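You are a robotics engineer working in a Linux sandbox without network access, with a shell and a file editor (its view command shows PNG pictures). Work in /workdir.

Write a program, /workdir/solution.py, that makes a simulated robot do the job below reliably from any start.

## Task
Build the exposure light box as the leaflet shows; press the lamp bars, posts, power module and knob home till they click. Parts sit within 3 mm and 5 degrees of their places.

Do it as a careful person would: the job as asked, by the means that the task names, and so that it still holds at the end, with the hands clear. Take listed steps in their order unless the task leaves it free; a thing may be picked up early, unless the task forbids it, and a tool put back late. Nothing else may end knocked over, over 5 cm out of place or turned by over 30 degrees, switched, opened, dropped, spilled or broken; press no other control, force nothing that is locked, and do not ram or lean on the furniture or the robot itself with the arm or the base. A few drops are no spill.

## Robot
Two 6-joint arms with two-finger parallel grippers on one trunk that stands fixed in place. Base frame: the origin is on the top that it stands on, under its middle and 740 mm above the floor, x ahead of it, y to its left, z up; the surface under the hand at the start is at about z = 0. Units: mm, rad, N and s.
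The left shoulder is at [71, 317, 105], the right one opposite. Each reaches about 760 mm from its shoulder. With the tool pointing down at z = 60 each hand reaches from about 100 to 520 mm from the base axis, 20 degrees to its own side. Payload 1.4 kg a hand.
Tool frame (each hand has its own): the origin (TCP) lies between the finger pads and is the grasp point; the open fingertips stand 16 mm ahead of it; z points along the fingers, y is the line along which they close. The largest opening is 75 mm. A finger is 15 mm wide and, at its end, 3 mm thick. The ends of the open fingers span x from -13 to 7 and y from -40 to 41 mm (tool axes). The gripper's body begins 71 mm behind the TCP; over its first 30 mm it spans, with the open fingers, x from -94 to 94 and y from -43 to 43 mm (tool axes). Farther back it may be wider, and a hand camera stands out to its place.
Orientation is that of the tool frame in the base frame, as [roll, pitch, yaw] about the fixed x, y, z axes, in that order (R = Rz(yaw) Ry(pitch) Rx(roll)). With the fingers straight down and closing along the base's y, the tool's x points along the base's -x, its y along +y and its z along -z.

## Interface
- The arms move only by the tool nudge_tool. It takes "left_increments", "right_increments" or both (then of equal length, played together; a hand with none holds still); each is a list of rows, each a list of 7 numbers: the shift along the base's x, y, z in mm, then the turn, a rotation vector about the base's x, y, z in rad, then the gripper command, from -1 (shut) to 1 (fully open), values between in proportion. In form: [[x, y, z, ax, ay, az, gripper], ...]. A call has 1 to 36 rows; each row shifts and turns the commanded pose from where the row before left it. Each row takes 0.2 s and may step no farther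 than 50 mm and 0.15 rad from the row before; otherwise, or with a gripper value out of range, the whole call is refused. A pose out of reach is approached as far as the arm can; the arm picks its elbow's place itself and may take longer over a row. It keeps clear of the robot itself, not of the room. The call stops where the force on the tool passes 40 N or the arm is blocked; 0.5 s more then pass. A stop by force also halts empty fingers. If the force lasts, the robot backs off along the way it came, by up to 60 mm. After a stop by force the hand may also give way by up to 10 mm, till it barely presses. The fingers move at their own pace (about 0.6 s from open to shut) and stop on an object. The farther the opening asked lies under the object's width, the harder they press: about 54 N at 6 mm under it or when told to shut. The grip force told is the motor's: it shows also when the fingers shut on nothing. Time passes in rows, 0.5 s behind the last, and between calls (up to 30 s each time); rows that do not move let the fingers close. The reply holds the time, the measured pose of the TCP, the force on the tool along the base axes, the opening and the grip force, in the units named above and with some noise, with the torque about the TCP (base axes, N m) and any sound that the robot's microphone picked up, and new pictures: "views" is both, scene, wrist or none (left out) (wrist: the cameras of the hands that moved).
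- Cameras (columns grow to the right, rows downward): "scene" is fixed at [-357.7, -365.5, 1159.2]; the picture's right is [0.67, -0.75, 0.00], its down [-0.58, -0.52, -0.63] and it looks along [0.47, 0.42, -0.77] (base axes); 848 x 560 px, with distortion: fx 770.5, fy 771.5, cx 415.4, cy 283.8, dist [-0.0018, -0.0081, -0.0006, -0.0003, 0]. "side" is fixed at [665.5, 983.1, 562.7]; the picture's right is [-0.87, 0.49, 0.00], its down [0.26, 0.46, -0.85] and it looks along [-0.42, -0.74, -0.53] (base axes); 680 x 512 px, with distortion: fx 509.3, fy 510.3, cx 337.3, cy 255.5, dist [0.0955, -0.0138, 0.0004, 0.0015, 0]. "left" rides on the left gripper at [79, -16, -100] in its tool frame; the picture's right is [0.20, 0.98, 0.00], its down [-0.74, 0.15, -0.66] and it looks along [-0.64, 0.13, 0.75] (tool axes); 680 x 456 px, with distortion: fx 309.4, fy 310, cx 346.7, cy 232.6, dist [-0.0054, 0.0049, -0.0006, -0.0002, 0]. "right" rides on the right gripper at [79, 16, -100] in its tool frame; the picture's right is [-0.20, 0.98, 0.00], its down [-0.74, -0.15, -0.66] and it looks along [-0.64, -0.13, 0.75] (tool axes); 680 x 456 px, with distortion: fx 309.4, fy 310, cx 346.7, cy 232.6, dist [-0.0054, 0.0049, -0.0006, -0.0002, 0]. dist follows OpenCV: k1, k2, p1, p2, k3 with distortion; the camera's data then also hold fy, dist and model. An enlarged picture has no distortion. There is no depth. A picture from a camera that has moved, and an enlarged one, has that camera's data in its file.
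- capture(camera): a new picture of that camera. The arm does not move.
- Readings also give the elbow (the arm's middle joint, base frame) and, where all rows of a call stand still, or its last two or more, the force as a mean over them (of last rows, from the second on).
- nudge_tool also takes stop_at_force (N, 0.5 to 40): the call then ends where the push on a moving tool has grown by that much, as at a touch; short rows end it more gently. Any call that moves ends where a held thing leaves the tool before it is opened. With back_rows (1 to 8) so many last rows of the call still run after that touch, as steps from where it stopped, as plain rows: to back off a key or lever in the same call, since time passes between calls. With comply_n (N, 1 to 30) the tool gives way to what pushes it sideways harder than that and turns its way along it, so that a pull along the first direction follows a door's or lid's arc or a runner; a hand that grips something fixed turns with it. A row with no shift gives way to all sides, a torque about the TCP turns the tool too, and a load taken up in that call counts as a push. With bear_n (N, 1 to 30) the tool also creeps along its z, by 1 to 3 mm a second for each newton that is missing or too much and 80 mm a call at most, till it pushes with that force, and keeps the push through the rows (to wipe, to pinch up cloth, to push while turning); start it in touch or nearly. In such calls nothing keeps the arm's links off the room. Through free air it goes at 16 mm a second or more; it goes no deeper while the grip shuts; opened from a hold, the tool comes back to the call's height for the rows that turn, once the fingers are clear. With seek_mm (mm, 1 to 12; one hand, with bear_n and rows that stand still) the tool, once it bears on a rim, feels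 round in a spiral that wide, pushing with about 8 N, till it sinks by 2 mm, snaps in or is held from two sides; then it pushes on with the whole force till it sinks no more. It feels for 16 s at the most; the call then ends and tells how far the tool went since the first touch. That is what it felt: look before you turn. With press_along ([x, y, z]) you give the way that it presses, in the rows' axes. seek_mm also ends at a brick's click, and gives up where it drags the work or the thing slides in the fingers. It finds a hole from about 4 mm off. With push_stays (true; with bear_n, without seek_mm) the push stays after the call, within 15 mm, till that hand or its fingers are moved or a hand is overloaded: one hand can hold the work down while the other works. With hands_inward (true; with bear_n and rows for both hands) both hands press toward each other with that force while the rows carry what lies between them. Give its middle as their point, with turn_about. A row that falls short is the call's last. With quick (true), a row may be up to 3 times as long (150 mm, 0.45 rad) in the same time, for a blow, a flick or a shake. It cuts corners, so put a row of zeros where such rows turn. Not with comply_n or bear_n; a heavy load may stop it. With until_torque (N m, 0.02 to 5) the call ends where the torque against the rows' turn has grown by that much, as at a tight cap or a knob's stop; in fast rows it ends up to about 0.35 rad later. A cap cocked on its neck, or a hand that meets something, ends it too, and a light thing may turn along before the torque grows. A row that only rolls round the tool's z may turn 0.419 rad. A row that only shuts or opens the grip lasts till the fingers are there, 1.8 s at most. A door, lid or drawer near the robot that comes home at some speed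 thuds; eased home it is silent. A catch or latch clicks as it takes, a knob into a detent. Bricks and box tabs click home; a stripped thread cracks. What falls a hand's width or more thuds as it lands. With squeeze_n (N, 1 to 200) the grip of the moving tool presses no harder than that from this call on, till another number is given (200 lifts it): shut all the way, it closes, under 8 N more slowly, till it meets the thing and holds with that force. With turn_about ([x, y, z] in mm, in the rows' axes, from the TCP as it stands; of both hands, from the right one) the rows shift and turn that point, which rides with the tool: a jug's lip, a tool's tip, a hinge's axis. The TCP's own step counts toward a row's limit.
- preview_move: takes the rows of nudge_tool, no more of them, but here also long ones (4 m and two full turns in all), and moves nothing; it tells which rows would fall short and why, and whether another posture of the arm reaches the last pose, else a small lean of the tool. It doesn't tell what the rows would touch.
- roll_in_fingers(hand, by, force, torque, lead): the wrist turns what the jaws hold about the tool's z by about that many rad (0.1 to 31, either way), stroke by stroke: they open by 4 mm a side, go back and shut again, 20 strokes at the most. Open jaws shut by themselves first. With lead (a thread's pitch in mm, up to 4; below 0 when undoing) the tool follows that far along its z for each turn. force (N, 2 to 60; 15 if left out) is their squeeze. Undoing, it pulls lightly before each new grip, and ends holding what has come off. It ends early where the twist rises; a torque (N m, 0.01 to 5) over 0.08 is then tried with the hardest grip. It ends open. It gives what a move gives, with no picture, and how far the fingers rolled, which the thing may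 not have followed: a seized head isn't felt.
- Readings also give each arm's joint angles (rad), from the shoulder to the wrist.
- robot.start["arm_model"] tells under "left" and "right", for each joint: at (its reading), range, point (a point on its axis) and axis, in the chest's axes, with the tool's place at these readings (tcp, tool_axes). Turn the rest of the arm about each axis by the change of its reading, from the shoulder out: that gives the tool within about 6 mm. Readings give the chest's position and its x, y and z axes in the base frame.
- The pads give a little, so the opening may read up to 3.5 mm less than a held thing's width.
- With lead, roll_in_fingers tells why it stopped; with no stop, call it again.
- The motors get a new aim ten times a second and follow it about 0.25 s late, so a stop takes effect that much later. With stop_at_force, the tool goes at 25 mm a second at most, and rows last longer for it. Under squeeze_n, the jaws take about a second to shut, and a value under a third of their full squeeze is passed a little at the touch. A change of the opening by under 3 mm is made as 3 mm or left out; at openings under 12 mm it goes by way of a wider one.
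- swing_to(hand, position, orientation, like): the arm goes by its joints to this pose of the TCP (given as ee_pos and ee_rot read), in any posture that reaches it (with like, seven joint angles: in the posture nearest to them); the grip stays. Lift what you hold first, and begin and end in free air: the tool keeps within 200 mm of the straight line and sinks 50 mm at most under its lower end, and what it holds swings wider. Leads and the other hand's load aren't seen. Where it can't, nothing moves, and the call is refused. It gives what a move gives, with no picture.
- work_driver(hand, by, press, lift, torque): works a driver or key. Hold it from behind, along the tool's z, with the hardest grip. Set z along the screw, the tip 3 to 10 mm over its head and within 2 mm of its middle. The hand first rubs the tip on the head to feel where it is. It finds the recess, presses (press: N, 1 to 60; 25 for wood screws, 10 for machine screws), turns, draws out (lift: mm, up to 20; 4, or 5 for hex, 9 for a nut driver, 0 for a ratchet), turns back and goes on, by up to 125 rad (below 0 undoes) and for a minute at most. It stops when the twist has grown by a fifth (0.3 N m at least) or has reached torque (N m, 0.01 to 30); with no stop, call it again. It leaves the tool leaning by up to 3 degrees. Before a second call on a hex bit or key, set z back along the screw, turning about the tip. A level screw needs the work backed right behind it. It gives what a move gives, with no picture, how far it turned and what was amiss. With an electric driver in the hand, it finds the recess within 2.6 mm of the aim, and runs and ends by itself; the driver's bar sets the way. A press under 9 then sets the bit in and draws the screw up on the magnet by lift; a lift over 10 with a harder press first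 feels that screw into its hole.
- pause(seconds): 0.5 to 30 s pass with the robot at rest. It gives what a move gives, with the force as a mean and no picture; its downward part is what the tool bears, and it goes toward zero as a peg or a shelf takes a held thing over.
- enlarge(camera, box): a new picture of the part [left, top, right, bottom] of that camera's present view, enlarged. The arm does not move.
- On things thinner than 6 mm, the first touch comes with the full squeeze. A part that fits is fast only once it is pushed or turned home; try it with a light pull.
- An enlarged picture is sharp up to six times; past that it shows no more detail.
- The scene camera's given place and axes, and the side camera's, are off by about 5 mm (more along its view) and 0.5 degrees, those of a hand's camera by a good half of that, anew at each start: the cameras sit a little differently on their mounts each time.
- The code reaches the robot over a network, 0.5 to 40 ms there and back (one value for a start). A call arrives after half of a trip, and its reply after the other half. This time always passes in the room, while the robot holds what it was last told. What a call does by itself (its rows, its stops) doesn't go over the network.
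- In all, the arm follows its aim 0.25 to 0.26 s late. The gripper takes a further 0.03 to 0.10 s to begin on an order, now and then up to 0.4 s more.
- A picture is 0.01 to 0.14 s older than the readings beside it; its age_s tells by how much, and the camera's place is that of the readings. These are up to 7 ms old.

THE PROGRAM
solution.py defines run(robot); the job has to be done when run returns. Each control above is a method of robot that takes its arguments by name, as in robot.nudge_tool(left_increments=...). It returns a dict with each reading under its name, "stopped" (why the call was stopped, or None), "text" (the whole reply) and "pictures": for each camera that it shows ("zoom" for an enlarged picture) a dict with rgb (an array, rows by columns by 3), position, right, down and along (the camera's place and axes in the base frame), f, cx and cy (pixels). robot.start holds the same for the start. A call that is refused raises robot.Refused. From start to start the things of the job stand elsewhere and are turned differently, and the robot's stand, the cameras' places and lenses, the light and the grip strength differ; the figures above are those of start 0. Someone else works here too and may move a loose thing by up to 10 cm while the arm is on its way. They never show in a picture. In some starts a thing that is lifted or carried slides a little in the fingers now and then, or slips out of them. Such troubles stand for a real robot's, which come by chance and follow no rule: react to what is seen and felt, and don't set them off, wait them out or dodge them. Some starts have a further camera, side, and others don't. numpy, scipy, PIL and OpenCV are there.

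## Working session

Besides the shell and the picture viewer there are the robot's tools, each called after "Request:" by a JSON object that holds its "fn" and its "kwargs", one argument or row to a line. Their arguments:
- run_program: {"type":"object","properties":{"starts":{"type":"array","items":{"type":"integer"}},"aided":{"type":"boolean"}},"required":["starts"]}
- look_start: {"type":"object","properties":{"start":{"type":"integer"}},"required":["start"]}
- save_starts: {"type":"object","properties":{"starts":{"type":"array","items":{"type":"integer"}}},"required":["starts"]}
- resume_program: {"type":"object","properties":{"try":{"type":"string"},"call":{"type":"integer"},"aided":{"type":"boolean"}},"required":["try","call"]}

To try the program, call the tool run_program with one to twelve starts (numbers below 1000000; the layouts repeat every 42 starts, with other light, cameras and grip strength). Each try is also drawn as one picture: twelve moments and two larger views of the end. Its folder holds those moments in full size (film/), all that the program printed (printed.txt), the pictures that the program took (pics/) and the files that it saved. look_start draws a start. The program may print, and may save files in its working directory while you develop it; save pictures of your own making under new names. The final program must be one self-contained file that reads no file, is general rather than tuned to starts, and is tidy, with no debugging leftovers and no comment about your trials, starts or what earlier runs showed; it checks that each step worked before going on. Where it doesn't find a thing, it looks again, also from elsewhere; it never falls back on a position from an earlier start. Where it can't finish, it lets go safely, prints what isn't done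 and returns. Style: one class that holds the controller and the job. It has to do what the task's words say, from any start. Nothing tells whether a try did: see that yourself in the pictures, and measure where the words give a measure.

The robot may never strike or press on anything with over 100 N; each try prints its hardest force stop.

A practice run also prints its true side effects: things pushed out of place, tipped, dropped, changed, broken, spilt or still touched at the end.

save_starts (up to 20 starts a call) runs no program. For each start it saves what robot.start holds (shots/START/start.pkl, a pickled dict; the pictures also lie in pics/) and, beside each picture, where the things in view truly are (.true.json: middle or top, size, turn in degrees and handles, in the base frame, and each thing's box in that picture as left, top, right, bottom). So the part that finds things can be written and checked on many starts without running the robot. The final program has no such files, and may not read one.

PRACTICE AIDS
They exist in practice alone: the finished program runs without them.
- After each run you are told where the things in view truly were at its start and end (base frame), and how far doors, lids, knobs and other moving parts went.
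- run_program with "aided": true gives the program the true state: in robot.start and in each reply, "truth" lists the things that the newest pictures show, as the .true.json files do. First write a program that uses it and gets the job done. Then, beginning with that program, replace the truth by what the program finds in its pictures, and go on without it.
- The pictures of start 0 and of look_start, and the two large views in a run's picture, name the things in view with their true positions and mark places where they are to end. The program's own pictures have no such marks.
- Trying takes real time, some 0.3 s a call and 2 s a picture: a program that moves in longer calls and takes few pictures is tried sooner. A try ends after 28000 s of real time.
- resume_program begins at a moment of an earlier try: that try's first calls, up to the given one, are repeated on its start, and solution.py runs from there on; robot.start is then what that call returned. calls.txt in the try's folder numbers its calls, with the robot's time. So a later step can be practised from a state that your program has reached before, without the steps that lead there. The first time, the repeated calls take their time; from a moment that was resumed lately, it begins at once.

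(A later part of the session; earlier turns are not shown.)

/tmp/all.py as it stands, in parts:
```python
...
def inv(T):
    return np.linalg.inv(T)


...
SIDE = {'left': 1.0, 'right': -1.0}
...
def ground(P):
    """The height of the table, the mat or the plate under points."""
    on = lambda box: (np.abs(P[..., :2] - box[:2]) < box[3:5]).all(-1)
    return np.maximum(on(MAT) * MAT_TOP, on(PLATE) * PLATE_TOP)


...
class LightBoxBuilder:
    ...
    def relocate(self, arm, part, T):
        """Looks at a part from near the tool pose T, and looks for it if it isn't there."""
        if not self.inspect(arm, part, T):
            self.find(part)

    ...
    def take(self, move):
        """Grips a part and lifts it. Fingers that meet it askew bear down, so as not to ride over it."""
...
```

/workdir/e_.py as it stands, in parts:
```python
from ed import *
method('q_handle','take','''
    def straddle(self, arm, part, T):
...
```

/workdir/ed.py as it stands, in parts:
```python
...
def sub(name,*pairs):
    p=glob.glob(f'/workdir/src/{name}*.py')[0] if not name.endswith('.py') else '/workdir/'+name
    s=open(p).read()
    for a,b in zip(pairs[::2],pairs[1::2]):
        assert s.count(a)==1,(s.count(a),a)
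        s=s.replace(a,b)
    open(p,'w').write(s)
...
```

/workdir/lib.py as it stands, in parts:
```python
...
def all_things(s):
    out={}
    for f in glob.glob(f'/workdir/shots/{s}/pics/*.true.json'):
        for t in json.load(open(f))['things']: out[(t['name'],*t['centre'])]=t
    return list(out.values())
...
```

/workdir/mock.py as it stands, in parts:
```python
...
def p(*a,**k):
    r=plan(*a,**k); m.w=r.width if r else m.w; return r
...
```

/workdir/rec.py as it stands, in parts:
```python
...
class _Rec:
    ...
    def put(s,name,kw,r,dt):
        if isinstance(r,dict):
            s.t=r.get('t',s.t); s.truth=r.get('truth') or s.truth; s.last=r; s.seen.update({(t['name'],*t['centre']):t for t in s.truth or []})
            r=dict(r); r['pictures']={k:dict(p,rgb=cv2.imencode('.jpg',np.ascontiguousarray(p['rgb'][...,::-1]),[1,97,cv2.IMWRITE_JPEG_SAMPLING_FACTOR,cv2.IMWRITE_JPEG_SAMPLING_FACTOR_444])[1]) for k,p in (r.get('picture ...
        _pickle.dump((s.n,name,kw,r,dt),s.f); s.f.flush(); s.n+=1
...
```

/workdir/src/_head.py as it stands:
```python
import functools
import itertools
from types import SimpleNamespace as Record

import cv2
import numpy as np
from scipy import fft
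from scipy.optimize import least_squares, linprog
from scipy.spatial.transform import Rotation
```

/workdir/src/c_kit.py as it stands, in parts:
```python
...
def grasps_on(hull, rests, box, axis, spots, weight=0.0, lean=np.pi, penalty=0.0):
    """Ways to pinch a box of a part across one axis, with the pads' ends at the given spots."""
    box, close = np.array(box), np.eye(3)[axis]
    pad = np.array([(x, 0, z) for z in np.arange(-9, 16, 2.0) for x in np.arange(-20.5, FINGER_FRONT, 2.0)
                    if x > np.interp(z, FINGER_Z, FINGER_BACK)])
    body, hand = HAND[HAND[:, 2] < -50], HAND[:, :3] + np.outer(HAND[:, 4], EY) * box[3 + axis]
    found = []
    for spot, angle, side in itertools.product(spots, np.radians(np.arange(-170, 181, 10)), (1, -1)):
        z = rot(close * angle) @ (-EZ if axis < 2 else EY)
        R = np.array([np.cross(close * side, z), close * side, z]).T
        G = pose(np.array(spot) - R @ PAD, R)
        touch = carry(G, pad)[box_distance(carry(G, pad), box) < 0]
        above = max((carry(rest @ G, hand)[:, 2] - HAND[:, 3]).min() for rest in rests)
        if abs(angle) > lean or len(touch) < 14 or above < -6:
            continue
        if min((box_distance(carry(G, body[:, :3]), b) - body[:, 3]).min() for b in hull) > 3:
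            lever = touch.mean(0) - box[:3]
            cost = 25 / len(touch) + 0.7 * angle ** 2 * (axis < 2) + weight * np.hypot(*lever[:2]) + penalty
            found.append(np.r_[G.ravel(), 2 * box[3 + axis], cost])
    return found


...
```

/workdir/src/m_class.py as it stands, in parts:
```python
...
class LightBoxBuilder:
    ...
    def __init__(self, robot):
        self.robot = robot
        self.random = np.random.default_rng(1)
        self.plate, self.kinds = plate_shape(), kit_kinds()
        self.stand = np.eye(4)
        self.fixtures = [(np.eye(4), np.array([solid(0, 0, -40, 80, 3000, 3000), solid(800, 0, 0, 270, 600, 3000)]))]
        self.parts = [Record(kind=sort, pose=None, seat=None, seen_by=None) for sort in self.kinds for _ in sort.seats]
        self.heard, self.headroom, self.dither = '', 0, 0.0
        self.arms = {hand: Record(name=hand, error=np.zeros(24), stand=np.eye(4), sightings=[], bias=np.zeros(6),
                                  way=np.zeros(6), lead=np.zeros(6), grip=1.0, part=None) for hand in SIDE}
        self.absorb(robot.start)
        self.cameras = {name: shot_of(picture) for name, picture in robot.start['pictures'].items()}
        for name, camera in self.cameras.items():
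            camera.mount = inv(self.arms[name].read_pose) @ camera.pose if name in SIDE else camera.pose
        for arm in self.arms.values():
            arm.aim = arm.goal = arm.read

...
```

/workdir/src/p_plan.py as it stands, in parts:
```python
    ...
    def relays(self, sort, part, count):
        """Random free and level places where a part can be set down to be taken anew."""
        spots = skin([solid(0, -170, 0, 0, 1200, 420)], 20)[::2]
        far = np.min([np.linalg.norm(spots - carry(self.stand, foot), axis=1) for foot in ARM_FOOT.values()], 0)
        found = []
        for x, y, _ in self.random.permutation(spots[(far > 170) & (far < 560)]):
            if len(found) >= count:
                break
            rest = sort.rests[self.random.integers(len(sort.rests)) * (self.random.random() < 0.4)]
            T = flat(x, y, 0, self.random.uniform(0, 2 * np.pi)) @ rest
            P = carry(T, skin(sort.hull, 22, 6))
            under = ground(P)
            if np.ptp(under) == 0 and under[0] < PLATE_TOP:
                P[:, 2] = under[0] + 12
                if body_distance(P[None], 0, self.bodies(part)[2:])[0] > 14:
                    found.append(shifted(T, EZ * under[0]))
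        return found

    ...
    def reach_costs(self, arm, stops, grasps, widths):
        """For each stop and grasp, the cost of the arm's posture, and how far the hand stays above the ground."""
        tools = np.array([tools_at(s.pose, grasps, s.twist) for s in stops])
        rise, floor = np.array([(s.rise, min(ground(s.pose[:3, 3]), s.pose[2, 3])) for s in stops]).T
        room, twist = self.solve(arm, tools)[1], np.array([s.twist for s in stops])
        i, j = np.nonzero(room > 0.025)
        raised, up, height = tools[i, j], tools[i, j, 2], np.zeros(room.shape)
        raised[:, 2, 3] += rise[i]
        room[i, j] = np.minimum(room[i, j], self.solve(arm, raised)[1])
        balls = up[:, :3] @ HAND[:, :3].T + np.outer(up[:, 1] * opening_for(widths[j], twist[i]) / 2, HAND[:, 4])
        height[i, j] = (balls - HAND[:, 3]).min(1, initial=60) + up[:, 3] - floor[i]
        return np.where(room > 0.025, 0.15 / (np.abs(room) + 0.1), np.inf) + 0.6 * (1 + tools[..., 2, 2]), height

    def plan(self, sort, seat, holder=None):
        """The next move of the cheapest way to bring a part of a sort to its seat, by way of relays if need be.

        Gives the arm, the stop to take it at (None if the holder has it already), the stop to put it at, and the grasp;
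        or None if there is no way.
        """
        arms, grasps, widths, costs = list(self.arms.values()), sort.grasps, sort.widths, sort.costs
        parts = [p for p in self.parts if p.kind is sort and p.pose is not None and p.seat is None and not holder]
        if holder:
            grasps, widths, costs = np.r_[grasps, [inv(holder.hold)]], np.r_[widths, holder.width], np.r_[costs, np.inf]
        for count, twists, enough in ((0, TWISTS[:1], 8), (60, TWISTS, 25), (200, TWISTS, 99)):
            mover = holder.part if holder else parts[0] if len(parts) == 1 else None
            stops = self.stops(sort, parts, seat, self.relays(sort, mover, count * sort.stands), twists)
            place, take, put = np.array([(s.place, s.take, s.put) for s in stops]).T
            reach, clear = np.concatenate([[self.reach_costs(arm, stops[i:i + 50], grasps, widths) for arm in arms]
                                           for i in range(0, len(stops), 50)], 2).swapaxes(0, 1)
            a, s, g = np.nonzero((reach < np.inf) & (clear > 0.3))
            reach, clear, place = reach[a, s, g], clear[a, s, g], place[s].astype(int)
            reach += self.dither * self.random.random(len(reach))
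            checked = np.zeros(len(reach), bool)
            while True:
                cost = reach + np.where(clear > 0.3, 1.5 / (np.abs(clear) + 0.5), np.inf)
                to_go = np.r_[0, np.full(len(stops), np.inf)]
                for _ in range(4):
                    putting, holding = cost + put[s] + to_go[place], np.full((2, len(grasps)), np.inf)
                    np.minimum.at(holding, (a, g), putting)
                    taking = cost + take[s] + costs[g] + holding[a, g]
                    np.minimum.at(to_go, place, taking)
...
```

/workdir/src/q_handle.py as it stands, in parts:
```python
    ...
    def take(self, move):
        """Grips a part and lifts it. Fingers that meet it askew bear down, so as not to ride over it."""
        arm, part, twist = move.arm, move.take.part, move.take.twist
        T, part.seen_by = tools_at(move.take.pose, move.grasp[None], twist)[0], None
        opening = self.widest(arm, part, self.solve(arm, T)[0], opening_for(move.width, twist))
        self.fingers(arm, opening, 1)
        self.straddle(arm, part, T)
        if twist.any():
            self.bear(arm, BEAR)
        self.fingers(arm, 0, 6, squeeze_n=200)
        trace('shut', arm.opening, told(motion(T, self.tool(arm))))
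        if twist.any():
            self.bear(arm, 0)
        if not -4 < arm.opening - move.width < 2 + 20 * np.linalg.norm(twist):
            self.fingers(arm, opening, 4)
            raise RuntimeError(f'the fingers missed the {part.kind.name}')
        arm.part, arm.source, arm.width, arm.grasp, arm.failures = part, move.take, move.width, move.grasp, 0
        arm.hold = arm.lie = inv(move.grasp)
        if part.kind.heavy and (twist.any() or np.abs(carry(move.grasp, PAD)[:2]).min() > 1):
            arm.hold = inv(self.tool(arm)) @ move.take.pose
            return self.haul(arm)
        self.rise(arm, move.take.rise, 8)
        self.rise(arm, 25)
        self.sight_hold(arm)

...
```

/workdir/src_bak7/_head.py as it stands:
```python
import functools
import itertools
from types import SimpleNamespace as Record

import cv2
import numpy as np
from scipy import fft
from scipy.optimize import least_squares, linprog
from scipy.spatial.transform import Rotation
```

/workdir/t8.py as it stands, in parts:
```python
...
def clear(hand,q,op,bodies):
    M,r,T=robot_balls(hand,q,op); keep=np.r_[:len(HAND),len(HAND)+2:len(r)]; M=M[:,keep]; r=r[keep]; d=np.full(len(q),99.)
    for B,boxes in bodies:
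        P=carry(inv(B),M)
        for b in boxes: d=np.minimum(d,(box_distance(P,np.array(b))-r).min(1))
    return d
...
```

```bash
cd /workdir && cat src/r_fit.py src/s_job.py; cat mk.sh e9.py rec.py final.py
```

```text
    # ------------------------------------------------------------ fitting

    def hover(self, arm, stop):
        """Holds the part just over its seat, and measures it there till it is where it was taken to be."""
        part = arm.part
        for _ in range(3):
            self.settle(arm, shifted(stop.pose, EZ * HOVER) @ inv(arm.hold), (0.7, 0.4))
            before = part.pose
            self.sight_hold(arm)
            if np.abs(carry(before, part.kind.sole) - carry(part.pose, part.kind.sole)).max() < 1.5:
                break

    def enter(self, arm, stop, loose):
        """Sets the held part lightly on the mouth of its seat, again and again till it sinks in.

        A loose grip lets a part that has to come aslant lie flat there.
        """
        part, sort, trim, seen = arm.part, arm.part.kind, np.zeros(3), 0
        sunk = lambda: (carry(stop.pose, sort.sole) - carry(part.pose, sort.sole))[:, 2].min()
        self.come_over(arm, stop.pose @ inv(arm.hold), 25)
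        self.watch(self.other(arm), part)
        self.sight_hold(arm)
        for attempt in range(16):
            if attempt >= seen:
                self.hover(arm, stop)
                seen = attempt + 4 * (sort.clicks and not loose)
            aim = shifted(stop.pose, np.r_[self.random.normal(size=2) * min(0.08 * attempt, 0.8), 0])
            T = shifted(aim, trim) @ inv(arm.hold)
            self.settle(arm, shifted(T, EZ * HOVER), (0.3,))
            self.straight(arm, shifted(T, -EZ * (sort.bite + 3)), 3, force=0)
            trim += 0.3 * np.clip(aim[:3, 3] - part.pose[:3, 3], -2, 2) * (1, 1, 0)
            trace('land', attempt, told(motion(stop.pose, part.pose)), sunk(), arm.force)
            if loose:
                self.fingers(arm, 0, squeeze_n=4)
                self.follow(arm, [true_joints(arm.goal, arm.error)] * 4, force=2.5)
                trace('  loose', told(motion(stop.pose, part.pose)), sunk())
            elif not sort.clicks:
                self.sight_hold(arm)
                trace('  seen', told(motion(stop.pose, part.pose)), sunk())
            if sunk() > sort.bite:
                return
            if loose:
                self.bear(arm, 0)
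                self.fingers(arm, 0, squeeze_n=200)
            self.straight(arm, shifted(T, EZ * (HOVER + 6 * (not sort.clicks))), 10, rest=0, force=0)
        raise RuntimeError(f'the {sort.name} does not go into its seat')

    def lower(self, arm, seat, force):
        """Takes a part that has entered its seat down to the bottom. A long way is gone with a light grip."""
        part = arm.part
        begin = pose(part.pose[:3, 3], seat[:3, :3]) @ inv(arm.hold)
        way = part.pose[2, 3] - seat[2, 3] + 1
        if way > 20:
            self.fingers(arm, 0, squeeze_n=5)
        tools = np.array([self.eased(arm, shifted(begin, -EZ * d)) for d in np.linspace(0, way, int(abs(way) / 8) + 2)])
        self.follow(arm, paced(arm.name, [self.joints(arm), *self.solve(arm, tools)[0]], 5), force=force)
        trace('lowered', told(motion(seat, part.pose)), arm.force, arm.opening)

    def press(self, arm):
        """Pushes down ever harder, as far as the soft joints allow, till a click is heard. Tells whether it was."""
        q = self.joints(arm)
        for force in np.unique(np.minimum(np.arange(8, 37, 4), 0.31 / np.abs(press_lead(q)).max())):
            if 'snap' in self.heard:
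                break
            self.follow(arm, [q] * 3, rest=2, force=force)
            trace('  press', force, told(motion(self.tool(arm, q), self.tool(arm))), arm.force, self.heard)
        self.follow(arm, [q] * 5, force=1)
        return 'snap' in self.heard

    def centre(self, arm, seat):
        """Sets a part that has play in its seat down anew till it lies in the middle."""
        trim = np.zeros(3)
        for _ in range(5):
            miss = (arm.part.pose - seat)[:3, 3] * (1, 1, 0)
            trace('centre', miss)
            if np.linalg.norm(miss) < 0.8:
                break
            trim -= 0.6 * miss.clip(-2, 2)
            T = shifted(seat, trim) @ inv(arm.hold)
            self.straight(arm, shifted(T, EZ * 4), 3, rest=0, force=0)
            self.straight(arm, shifted(T, -EZ * 1.5), 3, force=0)

    def tamp(self, part):
        """Presses a part that lies in its seat home with shut fingertips. Tells whether it clicked."""
        top = carry(part.pose, EZ * part.kind.skin[:, 2].max())
        leans = self.random.normal(size=(3000, 3)) * (0.2, 0.2, 0)
        spins = about(2, self.random.uniform(-np.pi, np.pi, len(leans))) @ rot(EY * np.pi)
        tools = np.array([pose(top - R @ TIP, R) for R in Rotation.from_rotvec(leans).as_matrix() @ spins])

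        def best(arm):
            q, room = self.solve(arm, tools)
            cost = 0.15 / (room.clip(-0.09) + 0.1) + 4 * (leans ** 2).sum(1) + 100 * np.abs(press_lead(q)).max(1)
            few = np.argsort(cost)[:100]
            cost = cost[few] + 3 / self.clearance(arm, q[few], 0, self.bodies(part), alone=True).clip(0.01)
            return cost.min(), arm, tools[few[cost.argmin()]]

        _, arm, T = min(map(best, self.arms.values()), key=lambda option: option[0])
        self.fingers(arm, 0, 4)
        self.come_over(arm, T, 25)
        self.settle(arm, shifted(T, EZ * 8))
        self.straight(arm, shifted(T, -EZ * 3), 3, force=0)
        trace('tamp', arm.name, told(motion(T, self.tool(arm))), np.degrees(np.arccos(-T[2, 2])))
        clicked = self.press(arm)
        self.bear(arm, 0)
        self.rise(arm, 30, 8)
        return clicked

    def insert(self, arm, stop):
        """Fits the held part into its seat, lets go, and checks that it sits there."""
        part, sort, self.heard = arm.part, arm.part.kind, ''
        loose = sort.clicks and stop.pose[2, 2] < np.cos(0.05)
        self.enter(arm, stop, loose)
        if sort.floats:
            self.lower(arm, stop.seat, 0)
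            self.centre(arm, stop.seat)
        elif not loose:
            self.lower(arm, stop.seat, 1)
            if sort.clicks:
                self.press(arm)
        self.release(arm, stop.seat)
        fit, clicked = self.sight(arm, part, learn=True), 'snap' in self.heard
        trace('SEATED', sort.name, clicked, told(motion(stop.seat, fit.pose)))
        if convincing(fit):
            part.pose = fit.pose
        elif not clicked:
            self.rise(arm, sort.entry)
            self.relocate(arm, part, self.tool(arm))
        miss = carry(part.pose, sort.skin) - carry(stop.seat, sort.skin)
        if sort.clicks:
            home = clicked or (np.abs(miss) < (2.5, 2.5, sort.entry + 2)).all() and self.tamp(part)
        else:
            home = np.abs(miss).max() < 3.5 and np.linalg.norm(miss.mean(0) * (1, 1, 0.7)) < 2.4
        if not home:
            raise RuntimeError(f'the {sort.name} did not go home')
        part.pose = part.seat = stop.seat

    # ------------------------------------------------------------ the job

    def advance(self, sort, seat):
        """Does the next thing that brings a part to the seat."""
        holder = next((arm for arm in self.arms.values() if arm.part), None)
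        lost = next((part for part in self.parts if part.pose is None and part.kind is sort), None)
        if lost and not holder:
            return self.find(lost)
        move = self.plan(sort, seat, holder)
        if move is None:
            if holder:
                self.put_down(holder, holder.source)
            else:
                for part in [part for part in self.parts if part.kind is sort and part.seat is None]:
                    self.find(part)
            raise RuntimeError(f'no arm can bring a {sort.name} to its place')
        if holder:
            (self.put_down if move.put.place else self.insert)(holder, move.put)
        elif move.take.part.seen_by is move.arm:
            self.take(move)
        else:
            self.relocate(move.arm, move.take.part, move.take.pose @ move.grasp)

    def recover(self):
        """Brings the hands into free air after a mishap."""
        for arm in self.arms.values():
            self.send(arm, [arm.aim] * 3, squeeze_n=200)
            if arm.part and arm.opening < 0.4 * arm.width:
                part, arm.part = arm.part, None
                part.pose = at_rest(part.kind, part.pose)
            if self.tool(arm)[2, 3] < 170:
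                self.rise(arm, 40)

    def filled(self, sort, seat):
        return any(p.kind is sort and p.seat is not None and np.allclose(p.seat[:, 3], seat[:, 3]) for p in self.parts)

    def fill(self, sort, seat):
        for _ in range(16):
            if self.filled(sort, seat):
                return
            checkpoint(self)
            self.advance(sort, seat)
        raise RuntimeError(f'a {sort.name} gets no nearer to its place')

    def persist(self, tries, step, *details):
        """Does a step, over again and with more random choices after each mishap. Tells whether it got done."""
        for mishaps in range(tries):
            try:
                if mishaps:
                    self.recover()
                self.dither = 0.25 * mishaps
                step(*details)
                return True
            except (RuntimeError, ValueError, self.robot.Refused) as trouble:
                print(f'Mishap: {trouble}')
                trace('MISHAP', repr(trouble) if isinstance(trouble, RuntimeError) else __import__('traceback').format_exc())
        return False

    def withdraw(self):
        """Puts back what the hands still hold, and takes them clear of the work."""
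        self.recover()
        for arm in self.arms.values():
            if arm.part:
                self.put_down(arm, arm.source)
        for arm in sorted(self.arms.values(), key=lambda arm: -self.tool(arm)[2, 3]):
            self.travel(arm, parked(arm.name))

    def build(self):
        """Does the whole job in the leaflet's order, and tells what is left undone."""
        steps = [(sort, seat) for sort in self.kinds for seat in sort.seats]
        ready = self.persist(2, self.find_plate) and self.persist(3, self.survey)
        while ready and steps and self.persist(6, self.fill, *steps[0]):
            steps.pop(0)
        if not self.persist(3, self.withdraw):
            print('The hands could not be taken clear.')
        print('Not fitted: ' + ', '.join(sort.name for sort, _ in steps) if steps else 'The light box is built.')
#!/bin/bash
# mk.sh main.py  -> dev build with recorder
cd /workdir; cat src/_head.py src/[a-y]*.py $1 rec.py > solution.py; python3 -m py_compile solution.py


def run(robot):
    if robot.start['t']>5:
        r,n=open('/workdir/resume.txt').read().split(); b=restore(robot,r,int(n)); b.absorb(robot.start)
        LightBoxBuilder.find_plate=LightBoxBuilder.survey=lambda b:None
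    else:
        b=LightBoxBuilder(robot); s=LightBoxBuilder.survey; LightBoxBuilder.survey=lambda b:(s(b),tie_truth(b))
    b.build()


# ---- development recorder
import pickle as _pickle, time as _time, traceback as _tb
_R=None
np.set_printoptions(precision=2,suppress=True,linewidth=220)
_tf=open('trace.txt','w')
import re as _re
def trace(*a):
    print(_re.sub(r'np.(?:float|int)64\((.*?)\)',r'\1',f'[{_R.n-1} t{_R.t:.0f}] '+' '.join(str(round(float(v),2) if isinstance(v,(float,np.floating)) else v) for v in a)).replace(', ',' ').replace("'",'').replace('-0.0 ','0 ').replace(' 0.0 ',' 0 '),file=_tf,flush=True)
class _Rec:
    def __init__(s, robot):
        s.r=robot; s.start=robot.start; s.Refused=robot.Refused; s.n=0; s.t=0; s.truth=None; s.seen={}; s.f=open('log.pkl','wb'); s.put('start',{},robot.start,0)
    def put(s,name,kw,r,dt):
        if isinstance(r,dict):
            s.t=r.get('t',s.t); s.truth=r.get('truth') or s.truth; s.last=r; s.seen.update({(t['name'],*t['centre']):t for t in s.truth or []})
            r=dict(r); r['pictures']={k:dict(p,rgb=cv2.imencode('.jpg',np.ascontiguousarray(p['rgb'][...,::-1]),[1,97,cv2.IMWRITE_JPEG_SAMPLING_FACTOR,cv2.IMWRITE_JPEG_SAMPLING_FACTOR_444])[1]) for k,p in (r.get('pictures') or {}).items()}
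        _pickle.dump((s.n,name,kw,r,dt),s.f); s.f.flush(); s.n+=1
    def __getattr__(s,name):
        def call(**kw):
            t=_time.time(); r=getattr(s.r,name)(**kw); s.put(name,kw,r,_time.time()-t); return r
        return call
_run=run
def run(robot):
    global _R
    _R=_Rec(robot); _run(_R)

def told(d): return (np.asarray(d)*[1,1,1,57.3,57.3,57.3]).round(1).tolist()
def off(b,sort,T):
    """estimate minus truth (middle xyz, yaw), and true tilt"""
    th=[t for t in (_R.truth or []) if t['name']==sort.name]
    if not th or not hasattr(b,'K'): return ''
    mid=sort.middle.copy(); mid[2]=th[0]['size'][2]/2; c=carry(T,mid)
    t=min(th,key=lambda t:np.linalg.norm(c-carry(b.K,t['centre']))); n=360/len(sort.turns)
    return (c-carry(b.K,t['centre'])).round(1).tolist(), round(float((np.degrees(heading(T)-heading(b.K))-t['yaw']+n/2)%n-n/2),1), t['tilt']
def tie_truth(b):
    A=[];B=[]
    for t in _R.seen.values():
        c=carry(b.arms['left'].stand,t['centre']); P=[carry(p.pose,p.kind.middle) for p in b.parts if p.kind.name==t['name'] and p.pose is not None]
        p=min(P,key=lambda p:np.linalg.norm(p-c)) if P else c+99
        if np.linalg.norm(p-c)<26: A.append(t['centre'][0]+1j*t['centre'][1]); B.append(p[0]+1j*p[1])
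    if len(A)>3:
        A,B=np.array(A),np.array(B); w=np.ones(len(A))
        for _ in range(8):
            a,c=np.average(A,weights=w),np.average(B,weights=w); y=np.angle((w*(B-c)*(A-a).conj()).sum()); o=c-a*np.exp(1j*y); w=1/(1+abs(A*np.exp(1j*y)+o-B)**2)
        b.K=flat(o.real,o.imag,0,y)
def checkpoint(b):
    d={k:v for k,v in vars(b).items() if k not in('robot','plate','kinds')}
    kinds=[p.kind for p in b.parts]
    for p in b.parts: p.kind=Record(name=p.kind.name)
    d['cameras']={k:Record(**{a:v for a,v in vars(c).items() if a not in('image','gx','gy')}) for k,c in b.cameras.items()}
    import gzip
    _pickle.dump(d,gzip.open(f'state_{_R.n-1}.gz','wb',1)); trace('CP')
    for p,k in zip(b.parts,kinds): p.kind=k
def restore(robot,run,n):
    import gzip
    b=LightBoxBuilder.__new__(LightBoxBuilder); vars(b).update(_pickle.load(gzip.open(f'/workdir/runs/{run}/state_{n}.gz'))); b.robot=robot; _R.n=n+1
    b.plate,b.kinds=plate_shape(),kit_kinds()
    for p in b.parts: p.kind=next(k for k in b.kinds if k.name==p.kind.name)
    if 'sightings' in vars(b):
        for a in b.arms.values():
            own=[s for s in b.sightings if s.arm is a]; a.sightings=own[:-1]; read,a.read=a.read,own[-1].read; a.error=np.zeros(24)
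            b.refit(a,own[-1].eye,np.zeros((6,6)),np.zeros(3)); a.read=read
        del b.sightings
    for a in b.arms.values(): 
        if a.part and not hasattr(a,'lie'): a.lie=a.hold; a.pinch=carry(inv(a.hold),PAD)*(1,0,1)
    for p in b.parts:
        if p.seat is not None and p.kind.clicks: p.pose[2,3]=p.seat[2,3]=p.kind.seats[0][2,3]
    return b
# writes the clean solution.py
import glob,re,ast
s=''.join(open(f).read() for f in ['/workdir/src/_head.py']+sorted(glob.glob('/workdir/src/[a-y]*.py')))
s=''.join(l for l in s.splitlines(True) if not re.match(r'\s*(trace|checkpoint)\(',l) and not l.rstrip().endswith('# DEV'))
s+='\n\ndef run(robot):\n    LightBoxBuilder(robot).build()\n'
ast.parse(s); open('/workdir/solution.py','w').write(s); print(len(s.splitlines()),'lines; long:',[i+1 for i,l in enumerate(s.splitlines()) if len(l)>120])
```

```bash
cd /workdir && cat ed.py && cat mock.py && cat tq.sh && cat t28.py && grep -n "^def " lib.py && nproc && free -g
```

```text
import glob
def sub(name,*pairs):
    p=glob.glob(f'/workdir/src/{name}*.py')[0] if not name.endswith('.py') else '/workdir/'+name
    s=open(p).read()
    for a,b in zip(pairs[::2],pairs[1::2]):
        assert s.count(a)==1,(s.count(a),a)
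        s=s.replace(a,b)
    open(p,'w').write(s)
def method(name,meth,text):
    """replace a whole def (method or function)"""
    import re
    p=glob.glob(f'/workdir/src/{name}*.py')[0]; s=open(p).read()
    m=re.search(r'^( *)def %s\(.*?(?=\n+(?:\1(?:def |# ---|@)|\S)|\n*\Z)'%meth,s,re.S|re.M); assert m,meth
    open(p,'w').write(s[:m.start()]+text.strip('\n')+s[m.end():])
# kinematic dry run of the job flow (no physics, no vision): python3 mock.py START
import sys,lib
from lib import *
s=int(sys.argv[1]); b=ideal(s); lines=[]
lib.trace=lambda *a: lines.append(a); lib.told=lambda d:d; lib.off=lambda *a:''; lib.checkpoint=lambda b:0
class M:
    Refused=ValueError
    def __init__(m): m.T={h:tool_pose(h,parked(h)) for h in SIDE}; m.o={h:11. for h in SIDE}; m.t=0; m.n=0; m.w=0
    def nudge_tool(m,**k):
        r=dict(stopped=None,text='',heard='snap'); m.n+=1
        for h in SIDE:
            for row in k.get(h+'_increments',[]):
                m.T[h]=turned(m.T[h],np.array(row[:6]),m.T[h][:3,3]); m.o[h]=(row[6]+1)*37.5 if row[6]>-1 else m.w-1; m.t+=.2
            q=solve_arm(h,m.T[h])[0]; g=-SIDE[h]
            r.update({h+'_ee_pos':m.T[h][:3,3],h+'_ee_rot':Rotation.from_matrix(m.T[h][:3,:3]).as_euler('xyz'),h+'_ft_force':[0,0,0],h+'_ft_torque':[0,0,0],h+'_opening':m.o[h],h+'_finger_force':50,
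                      h+'_joint angles':[g*q[0],q[1],0,q[2]+np.pi/2,q[3],-g*q[4]+np.pi/2,g*q[5]]})
        m.t+=.5; return r
b.robot=m=M(); b.absorb(m.nudge_tool())
for a in b.arms.values(): a.aim=a.goal=a.read
plan=b.plan
def p(*a,**k):
    r=plan(*a,**k); m.w=r.width if r else m.w; return r
b.bear=lambda *a,**k:0
b.find_plate=b.survey=lambda:0; b.plan=p; b.pictures=lambda *a,**k:[]
lib.examine=lambda form,T,*a,**k:Record(pose=T,share=1,colour=1,amount=500,doubt=np.zeros(6),views=[],seen={},evidence=100+100*any(T is p.pose for p in b.parts))
import time; t=time.time()
for k in b.kinds[:int(os.environ.get('FROM',0))]:
    for p_,seat in zip([p_ for p_ in b.parts if p_.kind is k],k.seats): p_.pose=p_.seat=seat
_t=trace
lib.trace=lambda *a: (lines.append(a), a[0] in sys.argv[2:] and _t(round(time.time()-t),*a))
try: b.build()
except BaseException:
    for l in lines[-4:]: print(*l)
    raise
print(s,'ok',m.n,'calls',round(m.t),'s; cpu',round(time.time()-t),sum(l[0]=='travel:' for l in lines),'detours')
#!/bin/bash
# tq.sh RUN [from [to]] : short trace
./tr.sh "$@" | grep -vE "^\[[0-9]+ t[0-9]+\] (sight|scan|left|right|scene|side|at grasp|lowered)" | sed -E 's/ t[0-9]+\]/]/; s/np.int64//g; s/\.0\b//g' | cut -c1-${W:-175}
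from lib import *
import sys,time,lib
def tr(*a):
    if V or a[2]>(5.5 if 'long' not in a[1] else 8): print(' ',a[1],round(a[2],1),' | '.join(f'{h[0]} {p[0]:.0f},{p[1]:.0f} lean{l} c{c} p{u}' for h,p,l,c,u in a[3]))
lib.trace=tr; V=len(sys.argv)==2
for s in map(int,sys.argv[1:]):
    b=ideal(s); t=time.time(); print(s,[carry(b.stand,f).round()[:2] for f in ARM_FOOT.values()])
    for k in b.kinds:
        for seat in k.seats:
            try:
                for _ in range(5):
                    m=b.plan(k,seat)
                    if not m: raise RuntimeError(k.name)
                    p=m.take.part
                    if m.put.place==0: p.pose=p.seat=seat; break
                    T=m.put.pose
                    if m.put.put==7: T=min((tilted(k,T,T[:3,0],r) for r in(-.55,.55)),key=lambda T:-np.abs(T[2,:3]).max()); T=shifted(T,-2*EZ)
                    p.pose=T
            except RuntimeError as e:
                print('  !!',e); p=next(p for p in b.parts if p.kind is k and p.seat is None); p.pose=p.seat=seat
    print('  time',round(time.time()-t))
6:def load(run):
14:def dec(p):
16:def overlay(shot, items, scale=2, crop=None):
28:def readT(r,h): return pose(r[h+'_ee_pos'],Rotation.from_euler('xyz',r[h+'_ee_rot']).as_matrix())
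30:def bundle(builder, p0, items, iters=4, reach=3, fixed=(), quiet=False):
50:def true_kit(things):
55:def shots(s):
58:def trace(*a): print(re.sub(r'np.(?:float|int)64\((.*?)\)',r'\1',' '.join(str(round(float(v),2) if isinstance(v,(float,np.floating)) else v) for v in a)).replace(', ',' ').replace("'",'').replace('-0.0 ','0 ').replace(' 0.0 ',' 0 '))
59:def builder(start):
61:def fat(d):
65:def survey(s,run='011'):
67:def all_things(s):
72:def truth_pose(t,sort,K):
77:def sym_gap(k,A,B):
79:def crop_overlay(shot,form,T,bodies=(),size=480,pad=12,dots=True):
91:def grid(ims,cols,out='m1.png'):
93:def surveyed(s,run='011'):
98:def ideal(s):
107:def logged(run):
110:def kit_from_seats(b,L):
119:def replay(run,n):
130:def before(run,n): return max(k for k in (int(f.split('_')[-1][:-3]) for f in glob.glob(f'/workdir/runs/{run}/state_*.gz')) if k<n)
131:def cmds(run,h,lo,hi):
2
               total        used        free      shared  buff/cache   available
Mem:               3           0           3           0           0           3
Swap:              0           0           0
```

```bash
cd /workdir && python3 - <<'E'
from ed import *
sub('m_class',"self.heard, self.headroom, self.dither = '', 0, 0.0","self.heard, self.headroom, self.in_work = '', 0, None",
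 "way=np.zeros(6), lead=np.zeros(6), grip=1.0, part=None) for hand in SIDE}","way=np.zeros(6), lead=np.zeros(6), grip=1.0, part=None, setbacks=[]) for hand in SIDE}")
sub('p_plan',"spots[(far > 170) & (far < 560)]","spots[(far > 170) & (far < 560) & (central > 150)]",
"        found = []\n        for x, y, _","        central, found = np.linalg.norm(spots - self.stand[:3, 3], axis=1), []\n        for x, y, _",
'''        """For each stop and grasp, the cost of the arm's posture, and how far the hand stays above the ground."""''',
'''        """For each stop and grasp, the cost of the arm's posture, and how far the hand stays above the ground.

        Postures like those in which something went wrong cost more.
        """''',
"        return np.where(room > 0.025, 0.15 / (np.abs(room) + 0.1), np.inf) + 0.6 * (1 + tools[..., 2, 2]), height",
"""        failed = sum(np.exp(-(((tools - T) / (0.45, 0.45, 0.45, 25)) ** 2).sum((2, 3))) for T in arm.setbacks)
        cost = 0.15 / (np.abs(room) + 0.1) + 0.6 * (1 + tools[..., 2, 2]) + 1.5 * failed ** 2
        return np.where(room > 0.025, cost, np.inf), height""",
"            reach += self.dither * self.random.random(len(reach))\n","",
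"and p.seat is None and not holder]\n","and p.seat is None and not holder]\n        parts = [p for p in parts if p is self.in_work] or parts\n")
sub('q_handle',"arm.part, arm.source, arm.width, arm.grasp, arm.failures = part, move.take, move.width, move.grasp, 0","arm.part, arm.source, arm.width, arm.grasp, self.in_work = part, move.take, move.width, move.grasp, part")
sub('r_fit',"for attempt in range(16):","for attempt in range(10):","min(0.08 * attempt, 0.8)","0.1 * attempt")
sub('s_job',"""        if holder:
            (self.put_down if move.put.place else self.insert)(holder, move.put)
        elif move.take.part.seen_by is move.arm:
            self.take(move)
        else:
            self.relocate(move.arm, move.take.part, move.take.pose @ move.grasp)
""","""        T = (move.take or move.put).pose @ move.grasp
        try:
            if holder:
                (self.put_down if move.put.place else self.insert)(holder, move.put)
            elif move.take.part.seen_by is move.arm:
                self.take(move)
            else:
                self.relocate(move.arm, move.take.part, T)
        except RuntimeError:
            move.arm.setbacks.append(T)
            raise
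""","for _ in range(16):","for _ in range(20):",
"                self.dither = 0.25 * mishaps\n","",
"Does a step, over again and with more random choices after each mishap.","Does a step, over again after each mishap.",
"            steps.pop(0)\n","            steps.pop(0)\n            for arm in self.arms.values():\n                arm.setbacks.clear()\n")
sub('rec.py',"    for a in b.arms.values(): \n","    vars(b).setdefault('in_work',None)\n    for a in b.arms.values():\n        vars(a).setdefault('setbacks',[])\n        if a.part and not hasattr(a,'grasp'): a.grasp=inv(a.hold)\n")
E
sed -n 1,135p lib.py; ./mk.sh e9.py && time python3 mock.py 28 MISHAP
```

```text
import glob
_src=''.join(open(f).read() for f in ['/workdir/src/_head.py']+sorted(glob.glob('/workdir/src/[a-y]*.py')))
open('/tmp/all.py','w').write(_src); exec(compile(_src,'/tmp/all.py','exec'))
np.set_printoptions(precision=2,suppress=True,linewidth=170)
import pickle, json, os
def load(run):
    d=f'/workdir/runs/{run}' if os.path.isdir(f'/workdir/runs/{run}') else sorted(glob.glob(f'/workdir/runs/{run}*'))[-1]
    out=[]
    with open(d+'/log.pkl','rb') as f:
        while True:
            try: out.append(pickle.load(f))
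            except Exception: break
    return out
def dec(p):
    return dict(p,rgb=np.ascontiguousarray(cv2.imdecode(p['rgb'],1)[...,::-1])) if p['rgb'].ndim<3 else p
def overlay(shot, items, scale=2, crop=None):
    im=np.clip(shot.image[...,::-1],0,255).astype(np.uint8).copy()
    im[shot.hidden>0]=(im[shot.hidden>0]*0.75+np.array([50,0,0])).astype(np.uint8)
    im=cv2.resize(im,None,fx=scale,fy=scale,interpolation=cv2.INTER_CUBIC)
    for k,(form,idx,T) in enumerate(items):
        if len(idx)<2: continue
        uv,n=drawn(shot,form,idx,T); t,_,q,_=match_edges(shot,form,idx,T,1.7)
        for p,tt,qq in zip(uv,t,q):
            c=(0,255,0) if qq>0.15 and np.linalg.norm(p-tt)<1.2 else (0,0,255)
            cv2.circle(im,tuple(int(round(v)) for v in ((p+.5)*scale-.5)*8),8,c,-1,cv2.LINE_AA,3)
    if crop is not None: im=im[int(crop[1]*scale):int(crop[3]*scale),int(crop[0]*scale):int(crop[2]*scale)]
    return im
def readT(r,h): return pose(r[h+'_ee_pos'],Rotation.from_euler('xyz',r[h+'_ee_rot']).as_matrix())
from mont import mont
def bundle(builder, p0, items, iters=4, reach=3, fixed=(), quiet=False):
    """items: list of [shot, T_cam_obj, bodies(in object frame)]"""
    p=dict(p0); names=[k for k in p if k not in fixed]
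    for it in range(iters):
        form=builder(**p); dforms=[builder(**{**p,k:p[k]+1e-4}) for k in names]
        H=np.eye(len(names))*1e-2; g=np.zeros(len(names))
        for item in items:
            shot,T,bodies=item; shot.pose=inv(T); idx=showing(shot,form,np.eye(4),bodies)
            if len(idx)<10: continue
            x,_,s=fit_edges([(shot,form,idx,lambda x:nudged(T,x))],[10]*3+[.02]*3,(reach,reach)); T=item[1]=nudged(T,x)
            t,n,q,room=match_edges(shot,form,idx,T,reach)
            f=lambda F,TT:((project(shot,carry(TT,F.points[idx]))-t)*n).sum(1)
            r=f(form,T); w=q*room/(1+(r/(reach/2))**2)**2
            A=np.stack([(f(F,T)-r)/1e-4 for F in dforms],1); B=np.stack([(f(form,nudged(T,d))-r)/1e-4 for d in np.eye(6)*1e-4],1)
            A=A-B@np.linalg.solve(B.T@(B*w[:,None])+1e-6*np.eye(6),B.T@(A*w[:,None]))
            H+=A.T@(A*w[:,None]); g+=A.T@(w*r)
        d=-np.linalg.solve(H,g); sd=np.sqrt(np.diag(inv(H)))
        for k,dd in zip(names,d): p[k]+=dd
    if not quiet: print({k:f'{p[k]:.2f}+-{s:.2f}' for k,s in zip(names,sd)})
    return p
def true_kit(things):
    P=np.array([t['centre'][:2] for t in things if t['name']=='corner post']); Wl=np.array([t['centre'][:2] for t in things if 'wall' in t['name']])
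    a,b=np.array([394.5,-94]),np.array([-289.5,-160]); d=P.mean(0)-Wl.mean(0)
    yaw=np.arctan2(d[1],d[0])-np.arctan2(*(a-b)[::-1]); o=(P.mean(0)+Wl.mean(0))/2-rot(EZ*yaw)[:2,:2]@((a+b)/2)
    return flat(*o,0,yaw)
def shots(s):
    return pickle.load(open(f'/workdir/shots/{s}/start.pkl','rb')), json.load(open(f'/workdir/shots/{s}/pics/000_scene.true.json'))['things']
import re
def trace(*a): print(re.sub(r'np.(?:float|int)64\((.*?)\)',r'\1',' '.join(str(round(float(v),2) if isinstance(v,(float,np.floating)) else v) for v in a)).replace(', ',' ').replace("'",'').replace('-0.0 ','0 ').replace(' 0.0 ',' 0 '))
def builder(start):
    return LightBoxBuilder(Record(start=start))
def fat(d):
    s=Record(**d); s.image=cv2.imdecode(d['image'],-1).astype(np.float32)/200; s.hidden=cv2.imdecode(d['hidden'],-1)
    s.doubt=HAND_DOUBT if s.name in SIDE else FIXED_DOUBT
    s.gx=cv2.Sobel(s.image,cv2.CV_32F,1,0,scale=0.125); s.gy=cv2.Sobel(s.image,cv2.CV_32F,0,1,scale=0.125); return s
def survey(s,run='011'):
    S=pickle.load(open(f'/workdir/runs/{run}_start{s}/survey.pkl','rb')); return S,[fat(d) for d in S['shots']]
def all_things(s):
    out={}
    for f in glob.glob(f'/workdir/shots/{s}/pics/*.true.json'):
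        for t in json.load(open(f))['things']: out[(t['name'],*t['centre'])]=t
    return list(out.values())
def truth_pose(t,sort,K):
    R=rot(EZ*(np.radians(t['yaw'])+heading(K)))@(rot(EX*np.pi/2) if 45<t['tilt']<135 else np.eye(3))
    mid=sort.middle.copy(); mid[2]=t['size'][2]/2
    T=pose(carry(K,t['centre'])-R@mid,R)
    return laid(sort,T) if 2<t['tilt']<45 else T
def sym_gap(k,A,B):
    d=carry(B,k.middle)-carry(A,k.middle); a=min((motion(A@t,B)[3:] for t in k.turns),key=np.linalg.norm); return np.r_[d,np.degrees(a)].round(1)
def crop_overlay(shot,form,T,bodies=(),size=480,pad=12,dots=True):
    C=inv(shot.pose)@T; uv=project(shot,carry(C,form.points)); c=(uv.min(0)+uv.max(0))/2; h=np.ptp(uv,axis=0).max()/2+pad
    h=min(h,340); k=size/(2*h)
    M=np.array([[k,0,-(c[0]-h)*k],[0,k,-(c[1]-h)*k]])
    src=np.clip((np.clip(shot.image[...,::-1],0,255)/255)**0.75*255,0,255).astype(np.uint8)
    im=cv2.warpAffine(src,M,(size,size),flags=cv2.INTER_CUBIC)
    idx=showing(shot,form,T,bodies)
    if len(idx)>1 and dots:
        p,n=drawn(shot,form,idx,C); sl=max(1.2,0.4*fineness(shot,T[:3,3])); t,q,_=match_edges(shot,form,idx,C,sl+.5)
        for a,tt,qq in zip(p,t,q):
            cv2.circle(im,tuple(int(round(v)) for v in (M@np.r_[a,1])*8),8,(0,255,0) if qq>0.12 and abs(tt)<sl else (0,0,255),-1,cv2.LINE_AA,3)
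    return im
def grid(ims,cols,out='m1.png'):
    ims=list(ims); ims+=[ims[0]*0]*(-len(ims)%cols); cv2.imwrite('/workdir/'+out,np.vstack([np.hstack(ims[i:i+cols]) for i in range(0,len(ims),cols)]))
def surveyed(s,run='011'):
    S,sh=survey(s,run); st,_=shots(s); b=builder(st); b.stand=S['stand']
    for k,a in S['arms'].items(): vars(b.arms[k]).update(a)
    b.fixtures=[(np.eye(4), np.array([box])) for box in (TABLE, MAT, BACK_WALL, PLATE)] + [LEAFLET]
    return b,sh
def ideal(s):
    st,_=shots(s); th=all_things(s); b=builder(st); b.stand=K=inv(true_kit(th)); kinds={k.name:k for k in b.kinds}
    for a in b.arms.values(): a.stand=K; a.read=parked(a.name)
    b.fixtures=[(np.eye(4), np.array([box])) for box in (TABLE, MAT, BACK_WALL, PLATE)] + [LEAFLET]
    for (f,boxes,m),at in zip(kit_racks(b.kinds),((-289.5,-160,9),(394.5,-94,9))): b.fixtures.append((pose(at),boxes))
    for t in th: next(p for p in b.parts if p.kind.name==t['name'] and p.pose is None).pose=truth_pose(t,kinds[t['name']],K)
    return b

_logs={}; _pickle=pickle
def logged(run):
    if run not in _logs: _logs.clear(); _logs[run]={l[0]:l for l in load(run)}
    return _logs[run]
def kit_from_seats(b,L):
    A=[];B=[]
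    for t in {(t['name'],*t['centre']):t for n in sorted(L)[-150:] for t in L[n][3].get('truth') or []}.values():
        k=next(k for k in b.kinds if k.name==t['name']); c=carry(b.K,t['centre'])
        for s in k.seats:
            if k.clicks and np.linalg.norm(carry(s,k.middle)-c)<3.5: A.append(t['centre'][0]+1j*t['centre'][1]); B.append(s[0,3]+1j*s[1,3])
    if len(A)<5: return b.K
    A,B=np.array(A),np.array(B); y=np.angle(((B-B.mean())*(A-A.mean()).conj()).sum()); o=B.mean()-A.mean()*np.exp(1j*y); return flat(o.real,o.imag,0,y)
_rec=open('/workdir/rec.py').read(); exec(_rec[_rec.index('def told'):]); _R=Record(n=0,truth=None)
def replay(run,n):
    """builder as at picture call n (state from the checkpoint before); pictures come from the log"""
    L=logged(run); c=max(k for k in (int(f.split('_')[-1][:-3]) for f in glob.glob(f'/workdir/runs/{run}/state_*.gz')) if k<n)
    while L[n][1]!='nudge_tool': n-=1
    pics={}; m=n+1
    while m in L and L[m][1]!='nudge_tool': pics[L[m][2]['camera']]=dec(list(L[m][3]['pictures'].values())[0]); m+=1
    get=lambda camera,box=None: dict(pictures={'zoom':pics[camera],camera:pics[camera]})
    b=restore(Record(enlarge=get,capture=get,nudge_tool=lambda **k:L[n][3]),run,c); b.absorb(L[n][3]); _R.truth=[t for k in range(n,m) for t in L[k][3].get('truth') or []]
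    if hasattr(b,'K'): b.K=kit_from_seats(b,L)
    b.pictures=lambda names,points,margin:b.__dict__.__setitem__('shots',[b.register(b.picture(k,points),points.mean(0)) for k in pics]) or b.shots
    return b
def before(run,n): return max(k for k in (int(f.split('_')[-1][:-3]) for f in glob.glob(f'/workdir/runs/{run}/state_*.gz')) if k<n)
def cmds(run,h,lo,hi):
    L=logged(run); cp=before(run,lo); b=restore(None,run,cp); arm=b.arms[h]; T=tool_pose(h,arm.aim); trace(run,'made up',made_up(arm.error),'bias',arm.bias)
    for n in range(cp+1,hi+1):
        rows=L[n][2].get(h+'_increments')
        if rows:
The light box is built.
28 ok 453 calls 832 s; cpu 41 8 detours
real	0m42.839s
user	0m50.019s
sys	0m0.926s
```

```bash
cd /workdir && (timeout 560 python3 t28.py $(seq 0 14) > o1.txt 2>&1 & timeout 560 python3 t28.py $(seq 15 29) > o2.txt 2>&1; wait); cat o1.txt o2.txt | cut -c1-220
```

```text
0 [array([  -4., -442.]), array([ 581., -307.])]
  long wall 9.0 l -290,-143 lean10 c17.3 p[0, 0, 0] | l 0,80 lean19 c20.7 p7.5
  time 7
1 [array([  34., -409.]), array([ 622., -287.])]
  lamp bar 6.5 l 431,-51 lean30 c2.1 p[0.1, 0.0, 0.0] | l 0,-54 lean30 c2.4 p0.0
  time 11
2 [array([-519., -348.]), array([  76., -425.])]
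  lamp bar 17.6 r 465,-14 lean10 c5.3 p[0.1, 0.0, 0.0] | r 148,-170 lean59 c0.3 p7 | r 148,-170 lean0 c7.8 p4 | r 0,-54 lean0 c2.8 p0.0
  time 10
3 [array([ -14., -359.]), array([ 583., -408.])]
  time 8
4 [array([-560., -284.]), array([  37., -343.])]
  time 8
5 [array([-203., -388.]), array([ 394., -328.])]
  time 9
6 [array([-627., -281.]), array([ -43., -419.])]
  time 6
7 [array([ -11., -393.]), array([ 589., -381.])]
  time 10
8 [array([-395., -310.]), array([ 192., -437.])]
  time 7
9 [array([ -44., -328.]), array([ 555., -363.])]
  time 8
10 [array([ -47., -411.]), array([ 552., -368.])]
  time 7
11 [array([ 213., -444.]), array([691., -81.])]
  glass top 14.6 l -350,59 lean50 c1.2 p[-0.3, 0.0, 0.0] | l 0,0 lean50 c13.5 p0.0
  time 7
12 [array([  72., -425.]), array([ 654., -277.])]
  time 6
13 [array([-607., -330.]), array([ -16., -433.])]
  lamp bar 14.7 r 486,-81 lean36 c0.7 p[0.3, 0.0, 0.15] | r 0,-54 lean40 c2.0 p0.0
  long wall 8.4 r -290,-143 lean30 c16.4 p[0, 0, 0] | r 0,80 lean32 c19.7 p6.2
  time 10
14 [array([-123., -401.]), array([ 476., -365.])]
  !! timer knob
  time 17
15 [array([  69., -396.]), array([ 667., -354.])]
  time 7
16 [array([ -44., -360.]), array([ 555., -344.])]
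  time 8
17 [array([  93., -393.]), array([ 690., -334.])]
  lamp bar 7.7 r 489,7 lean14 c9.0 p[0, 0, 0] | r 521,-208 lean10 c5.5 p4 | l 521,-208 lean0 c7.8 p4 | l 0,-54 lean0 c2.8 p0.0
  time 12
18 [array([  60., -409.]), array([ 654., -323.])]
  time 7
19 [array([-131., -405.]), array([ 463., -324.])]
  time 8
20 [array([-109., -373.]), array([ 490., -341.])]
  time 7
21 [array([-162., -402.]), array([ 428., -294.])]
  time 10
22 [array([  52., -400.]), array([ 644., -304.])]
  time 7
23 [array([-145., -388.]), array([ 453., -335.])]
  time 8
24 [array([-612., -338.]), array([ -16., -410.])]
  time 6
25 [array([ 189., -449.]), array([ 690., -120.])]
  long wall 8.1 l -290,-143 lean60 c4.6 p[0, 0, 0] | l 0,80 lean61 c4.3 p4.9
  time 6
26 [array([-108., -389.]), array([ 491., -374.])]
  time 7
27 [array([ -28., -387.]), array([ 571., -358.])]
  lamp bar 8.1 r 384,91 lean50 c2.2 p[0.0, 0.0, 0.3] | r 0,-54 lean50 c1.9 p0.0
  time 11
28 [array([  85., -381.]), array([ 684., -344.])]
  lamp bar 13.1 l 455,-211 lean0 c6.6 p[0, 0, 0] | l -325,-342 lean58 c0.9 p7 | l -325,-342 lean0 c7.8 p4 | l 0,-54 lean0 c2.8 p0.0
  time 12
29 [array([ -27., -358.]), array([ 573., -375.])]
  time 6
```

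```bash
cd /workdir && grep -n -A2 "^MAST" src_bak7/c_kit.py; python3 - <<'E'
from lib import *
for s in range(30):
    for t in all_things(s):
        if np.hypot(*t['centre'][:2])<170: print(s,t['name'],t['centre'],t['yaw'],t['tilt'])
E
grep -h "MISHAP" runs/025_start70/trace.txt | cut -c1-330
```

```text
13:MAST = np.array([solid(0, 0, 0, 45, 88, 56), solid(0, 0, 0, 45, 56, 88), solid(0, 0, 0, 100, 68, 68),
14-                 solid(-100, 0, 100, 900, 250, 50), solid(-100, 0, 560, 900, 250, 160)])
15-
0 lamp bar [132.0, -9.0, 8.0] 121.0 0
1 lamp bar [145.0, -52.0, 13.0] -81.0 9
2 power module [69.0, -103.0, 12.0] 38.0 0
3 timer knob [110.0, 111.0, 10.0] -24.0 0
4 short wall [159.0, 38.0, 41.0] -84.0 0
4 timer knob [39.0, -145.0, 10.0] 100.0 0
8 power module [96.0, 103.0, 12.0] -25.0 0
9 lamp bar [157.0, -40.0, 13.0] -69.0 10
9 timer knob [58.0, 63.0, 10.0] -164.0 0
10 lamp bar [151.0, -60.0, 13.0] 6.0 4
11 lamp bar [106.0, -78.0, 13.0] 1.0 5
11 corner post [163.0, -6.0, 52.0] -127.0 0
14 lamp bar [119.0, -79.0, 8.0] -62.0 0
16 lamp bar [97.0, -26.0, 8.0] 81.0 0
17 lamp bar [104.0, -20.0, 8.0] -96.0 0
20 power module [135.0, -16.0, 12.0] 82.0 0
22 power module [107.0, 129.0, 12.0] -22.0 0
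23 power module [142.0, -88.0, 12.0] 44.0 0
23 timer knob [137.0, 2.0, 10.0] -136.0 0
26 lamp bar [108.0, -104.0, 8.0] -82.0 0
26 timer knob [160.0, 20.0, 10.0] 135.0 0
28 lamp bar [91.0, 130.0, 8.0] 64.0 0
29 lamp bar [128.0, -59.0, 8.0] -124.0 0
29 timer knob [55.0, 129.0, 10.0] -145.0 0
[159 t275] MISHAP RuntimeError(the lamp bar does not go into its seat)
[345 t548] MISHAP RuntimeError("the left arm was stopped: row 1 (row 1: the arm would meet the robots body; short by 7.0 mm and 0.017 rad)")
[355 t566] MISHAP RuntimeError("the left arm was stopped: row 1 (row 1: the arm would meet the robots body; short by 7.0 mm and 0.017 rad)")
[365 t583] MISHAP RuntimeError("the left arm was stopped: row 1 (row 1: the arm would meet the robots body; short by 7.0 mm and 0.017 rad)")
[375 t600] MISHAP RuntimeError("the left arm was stopped: row 1 (row 1: the arm would meet the robots body; short by 8.0 mm and 0.035 rad)")
[385 t623] MISHAP RuntimeError("the left arm was stopped: row 1 (row 1: the arm would meet the robots body; short by 8.0 mm and 0.017 rad)")
[395 t647] MISHAP RuntimeError("the left arm was stopped: row 1 (row 1: the arm would meet the robots body; short by 6.0 mm and 0.017 rad)")
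```

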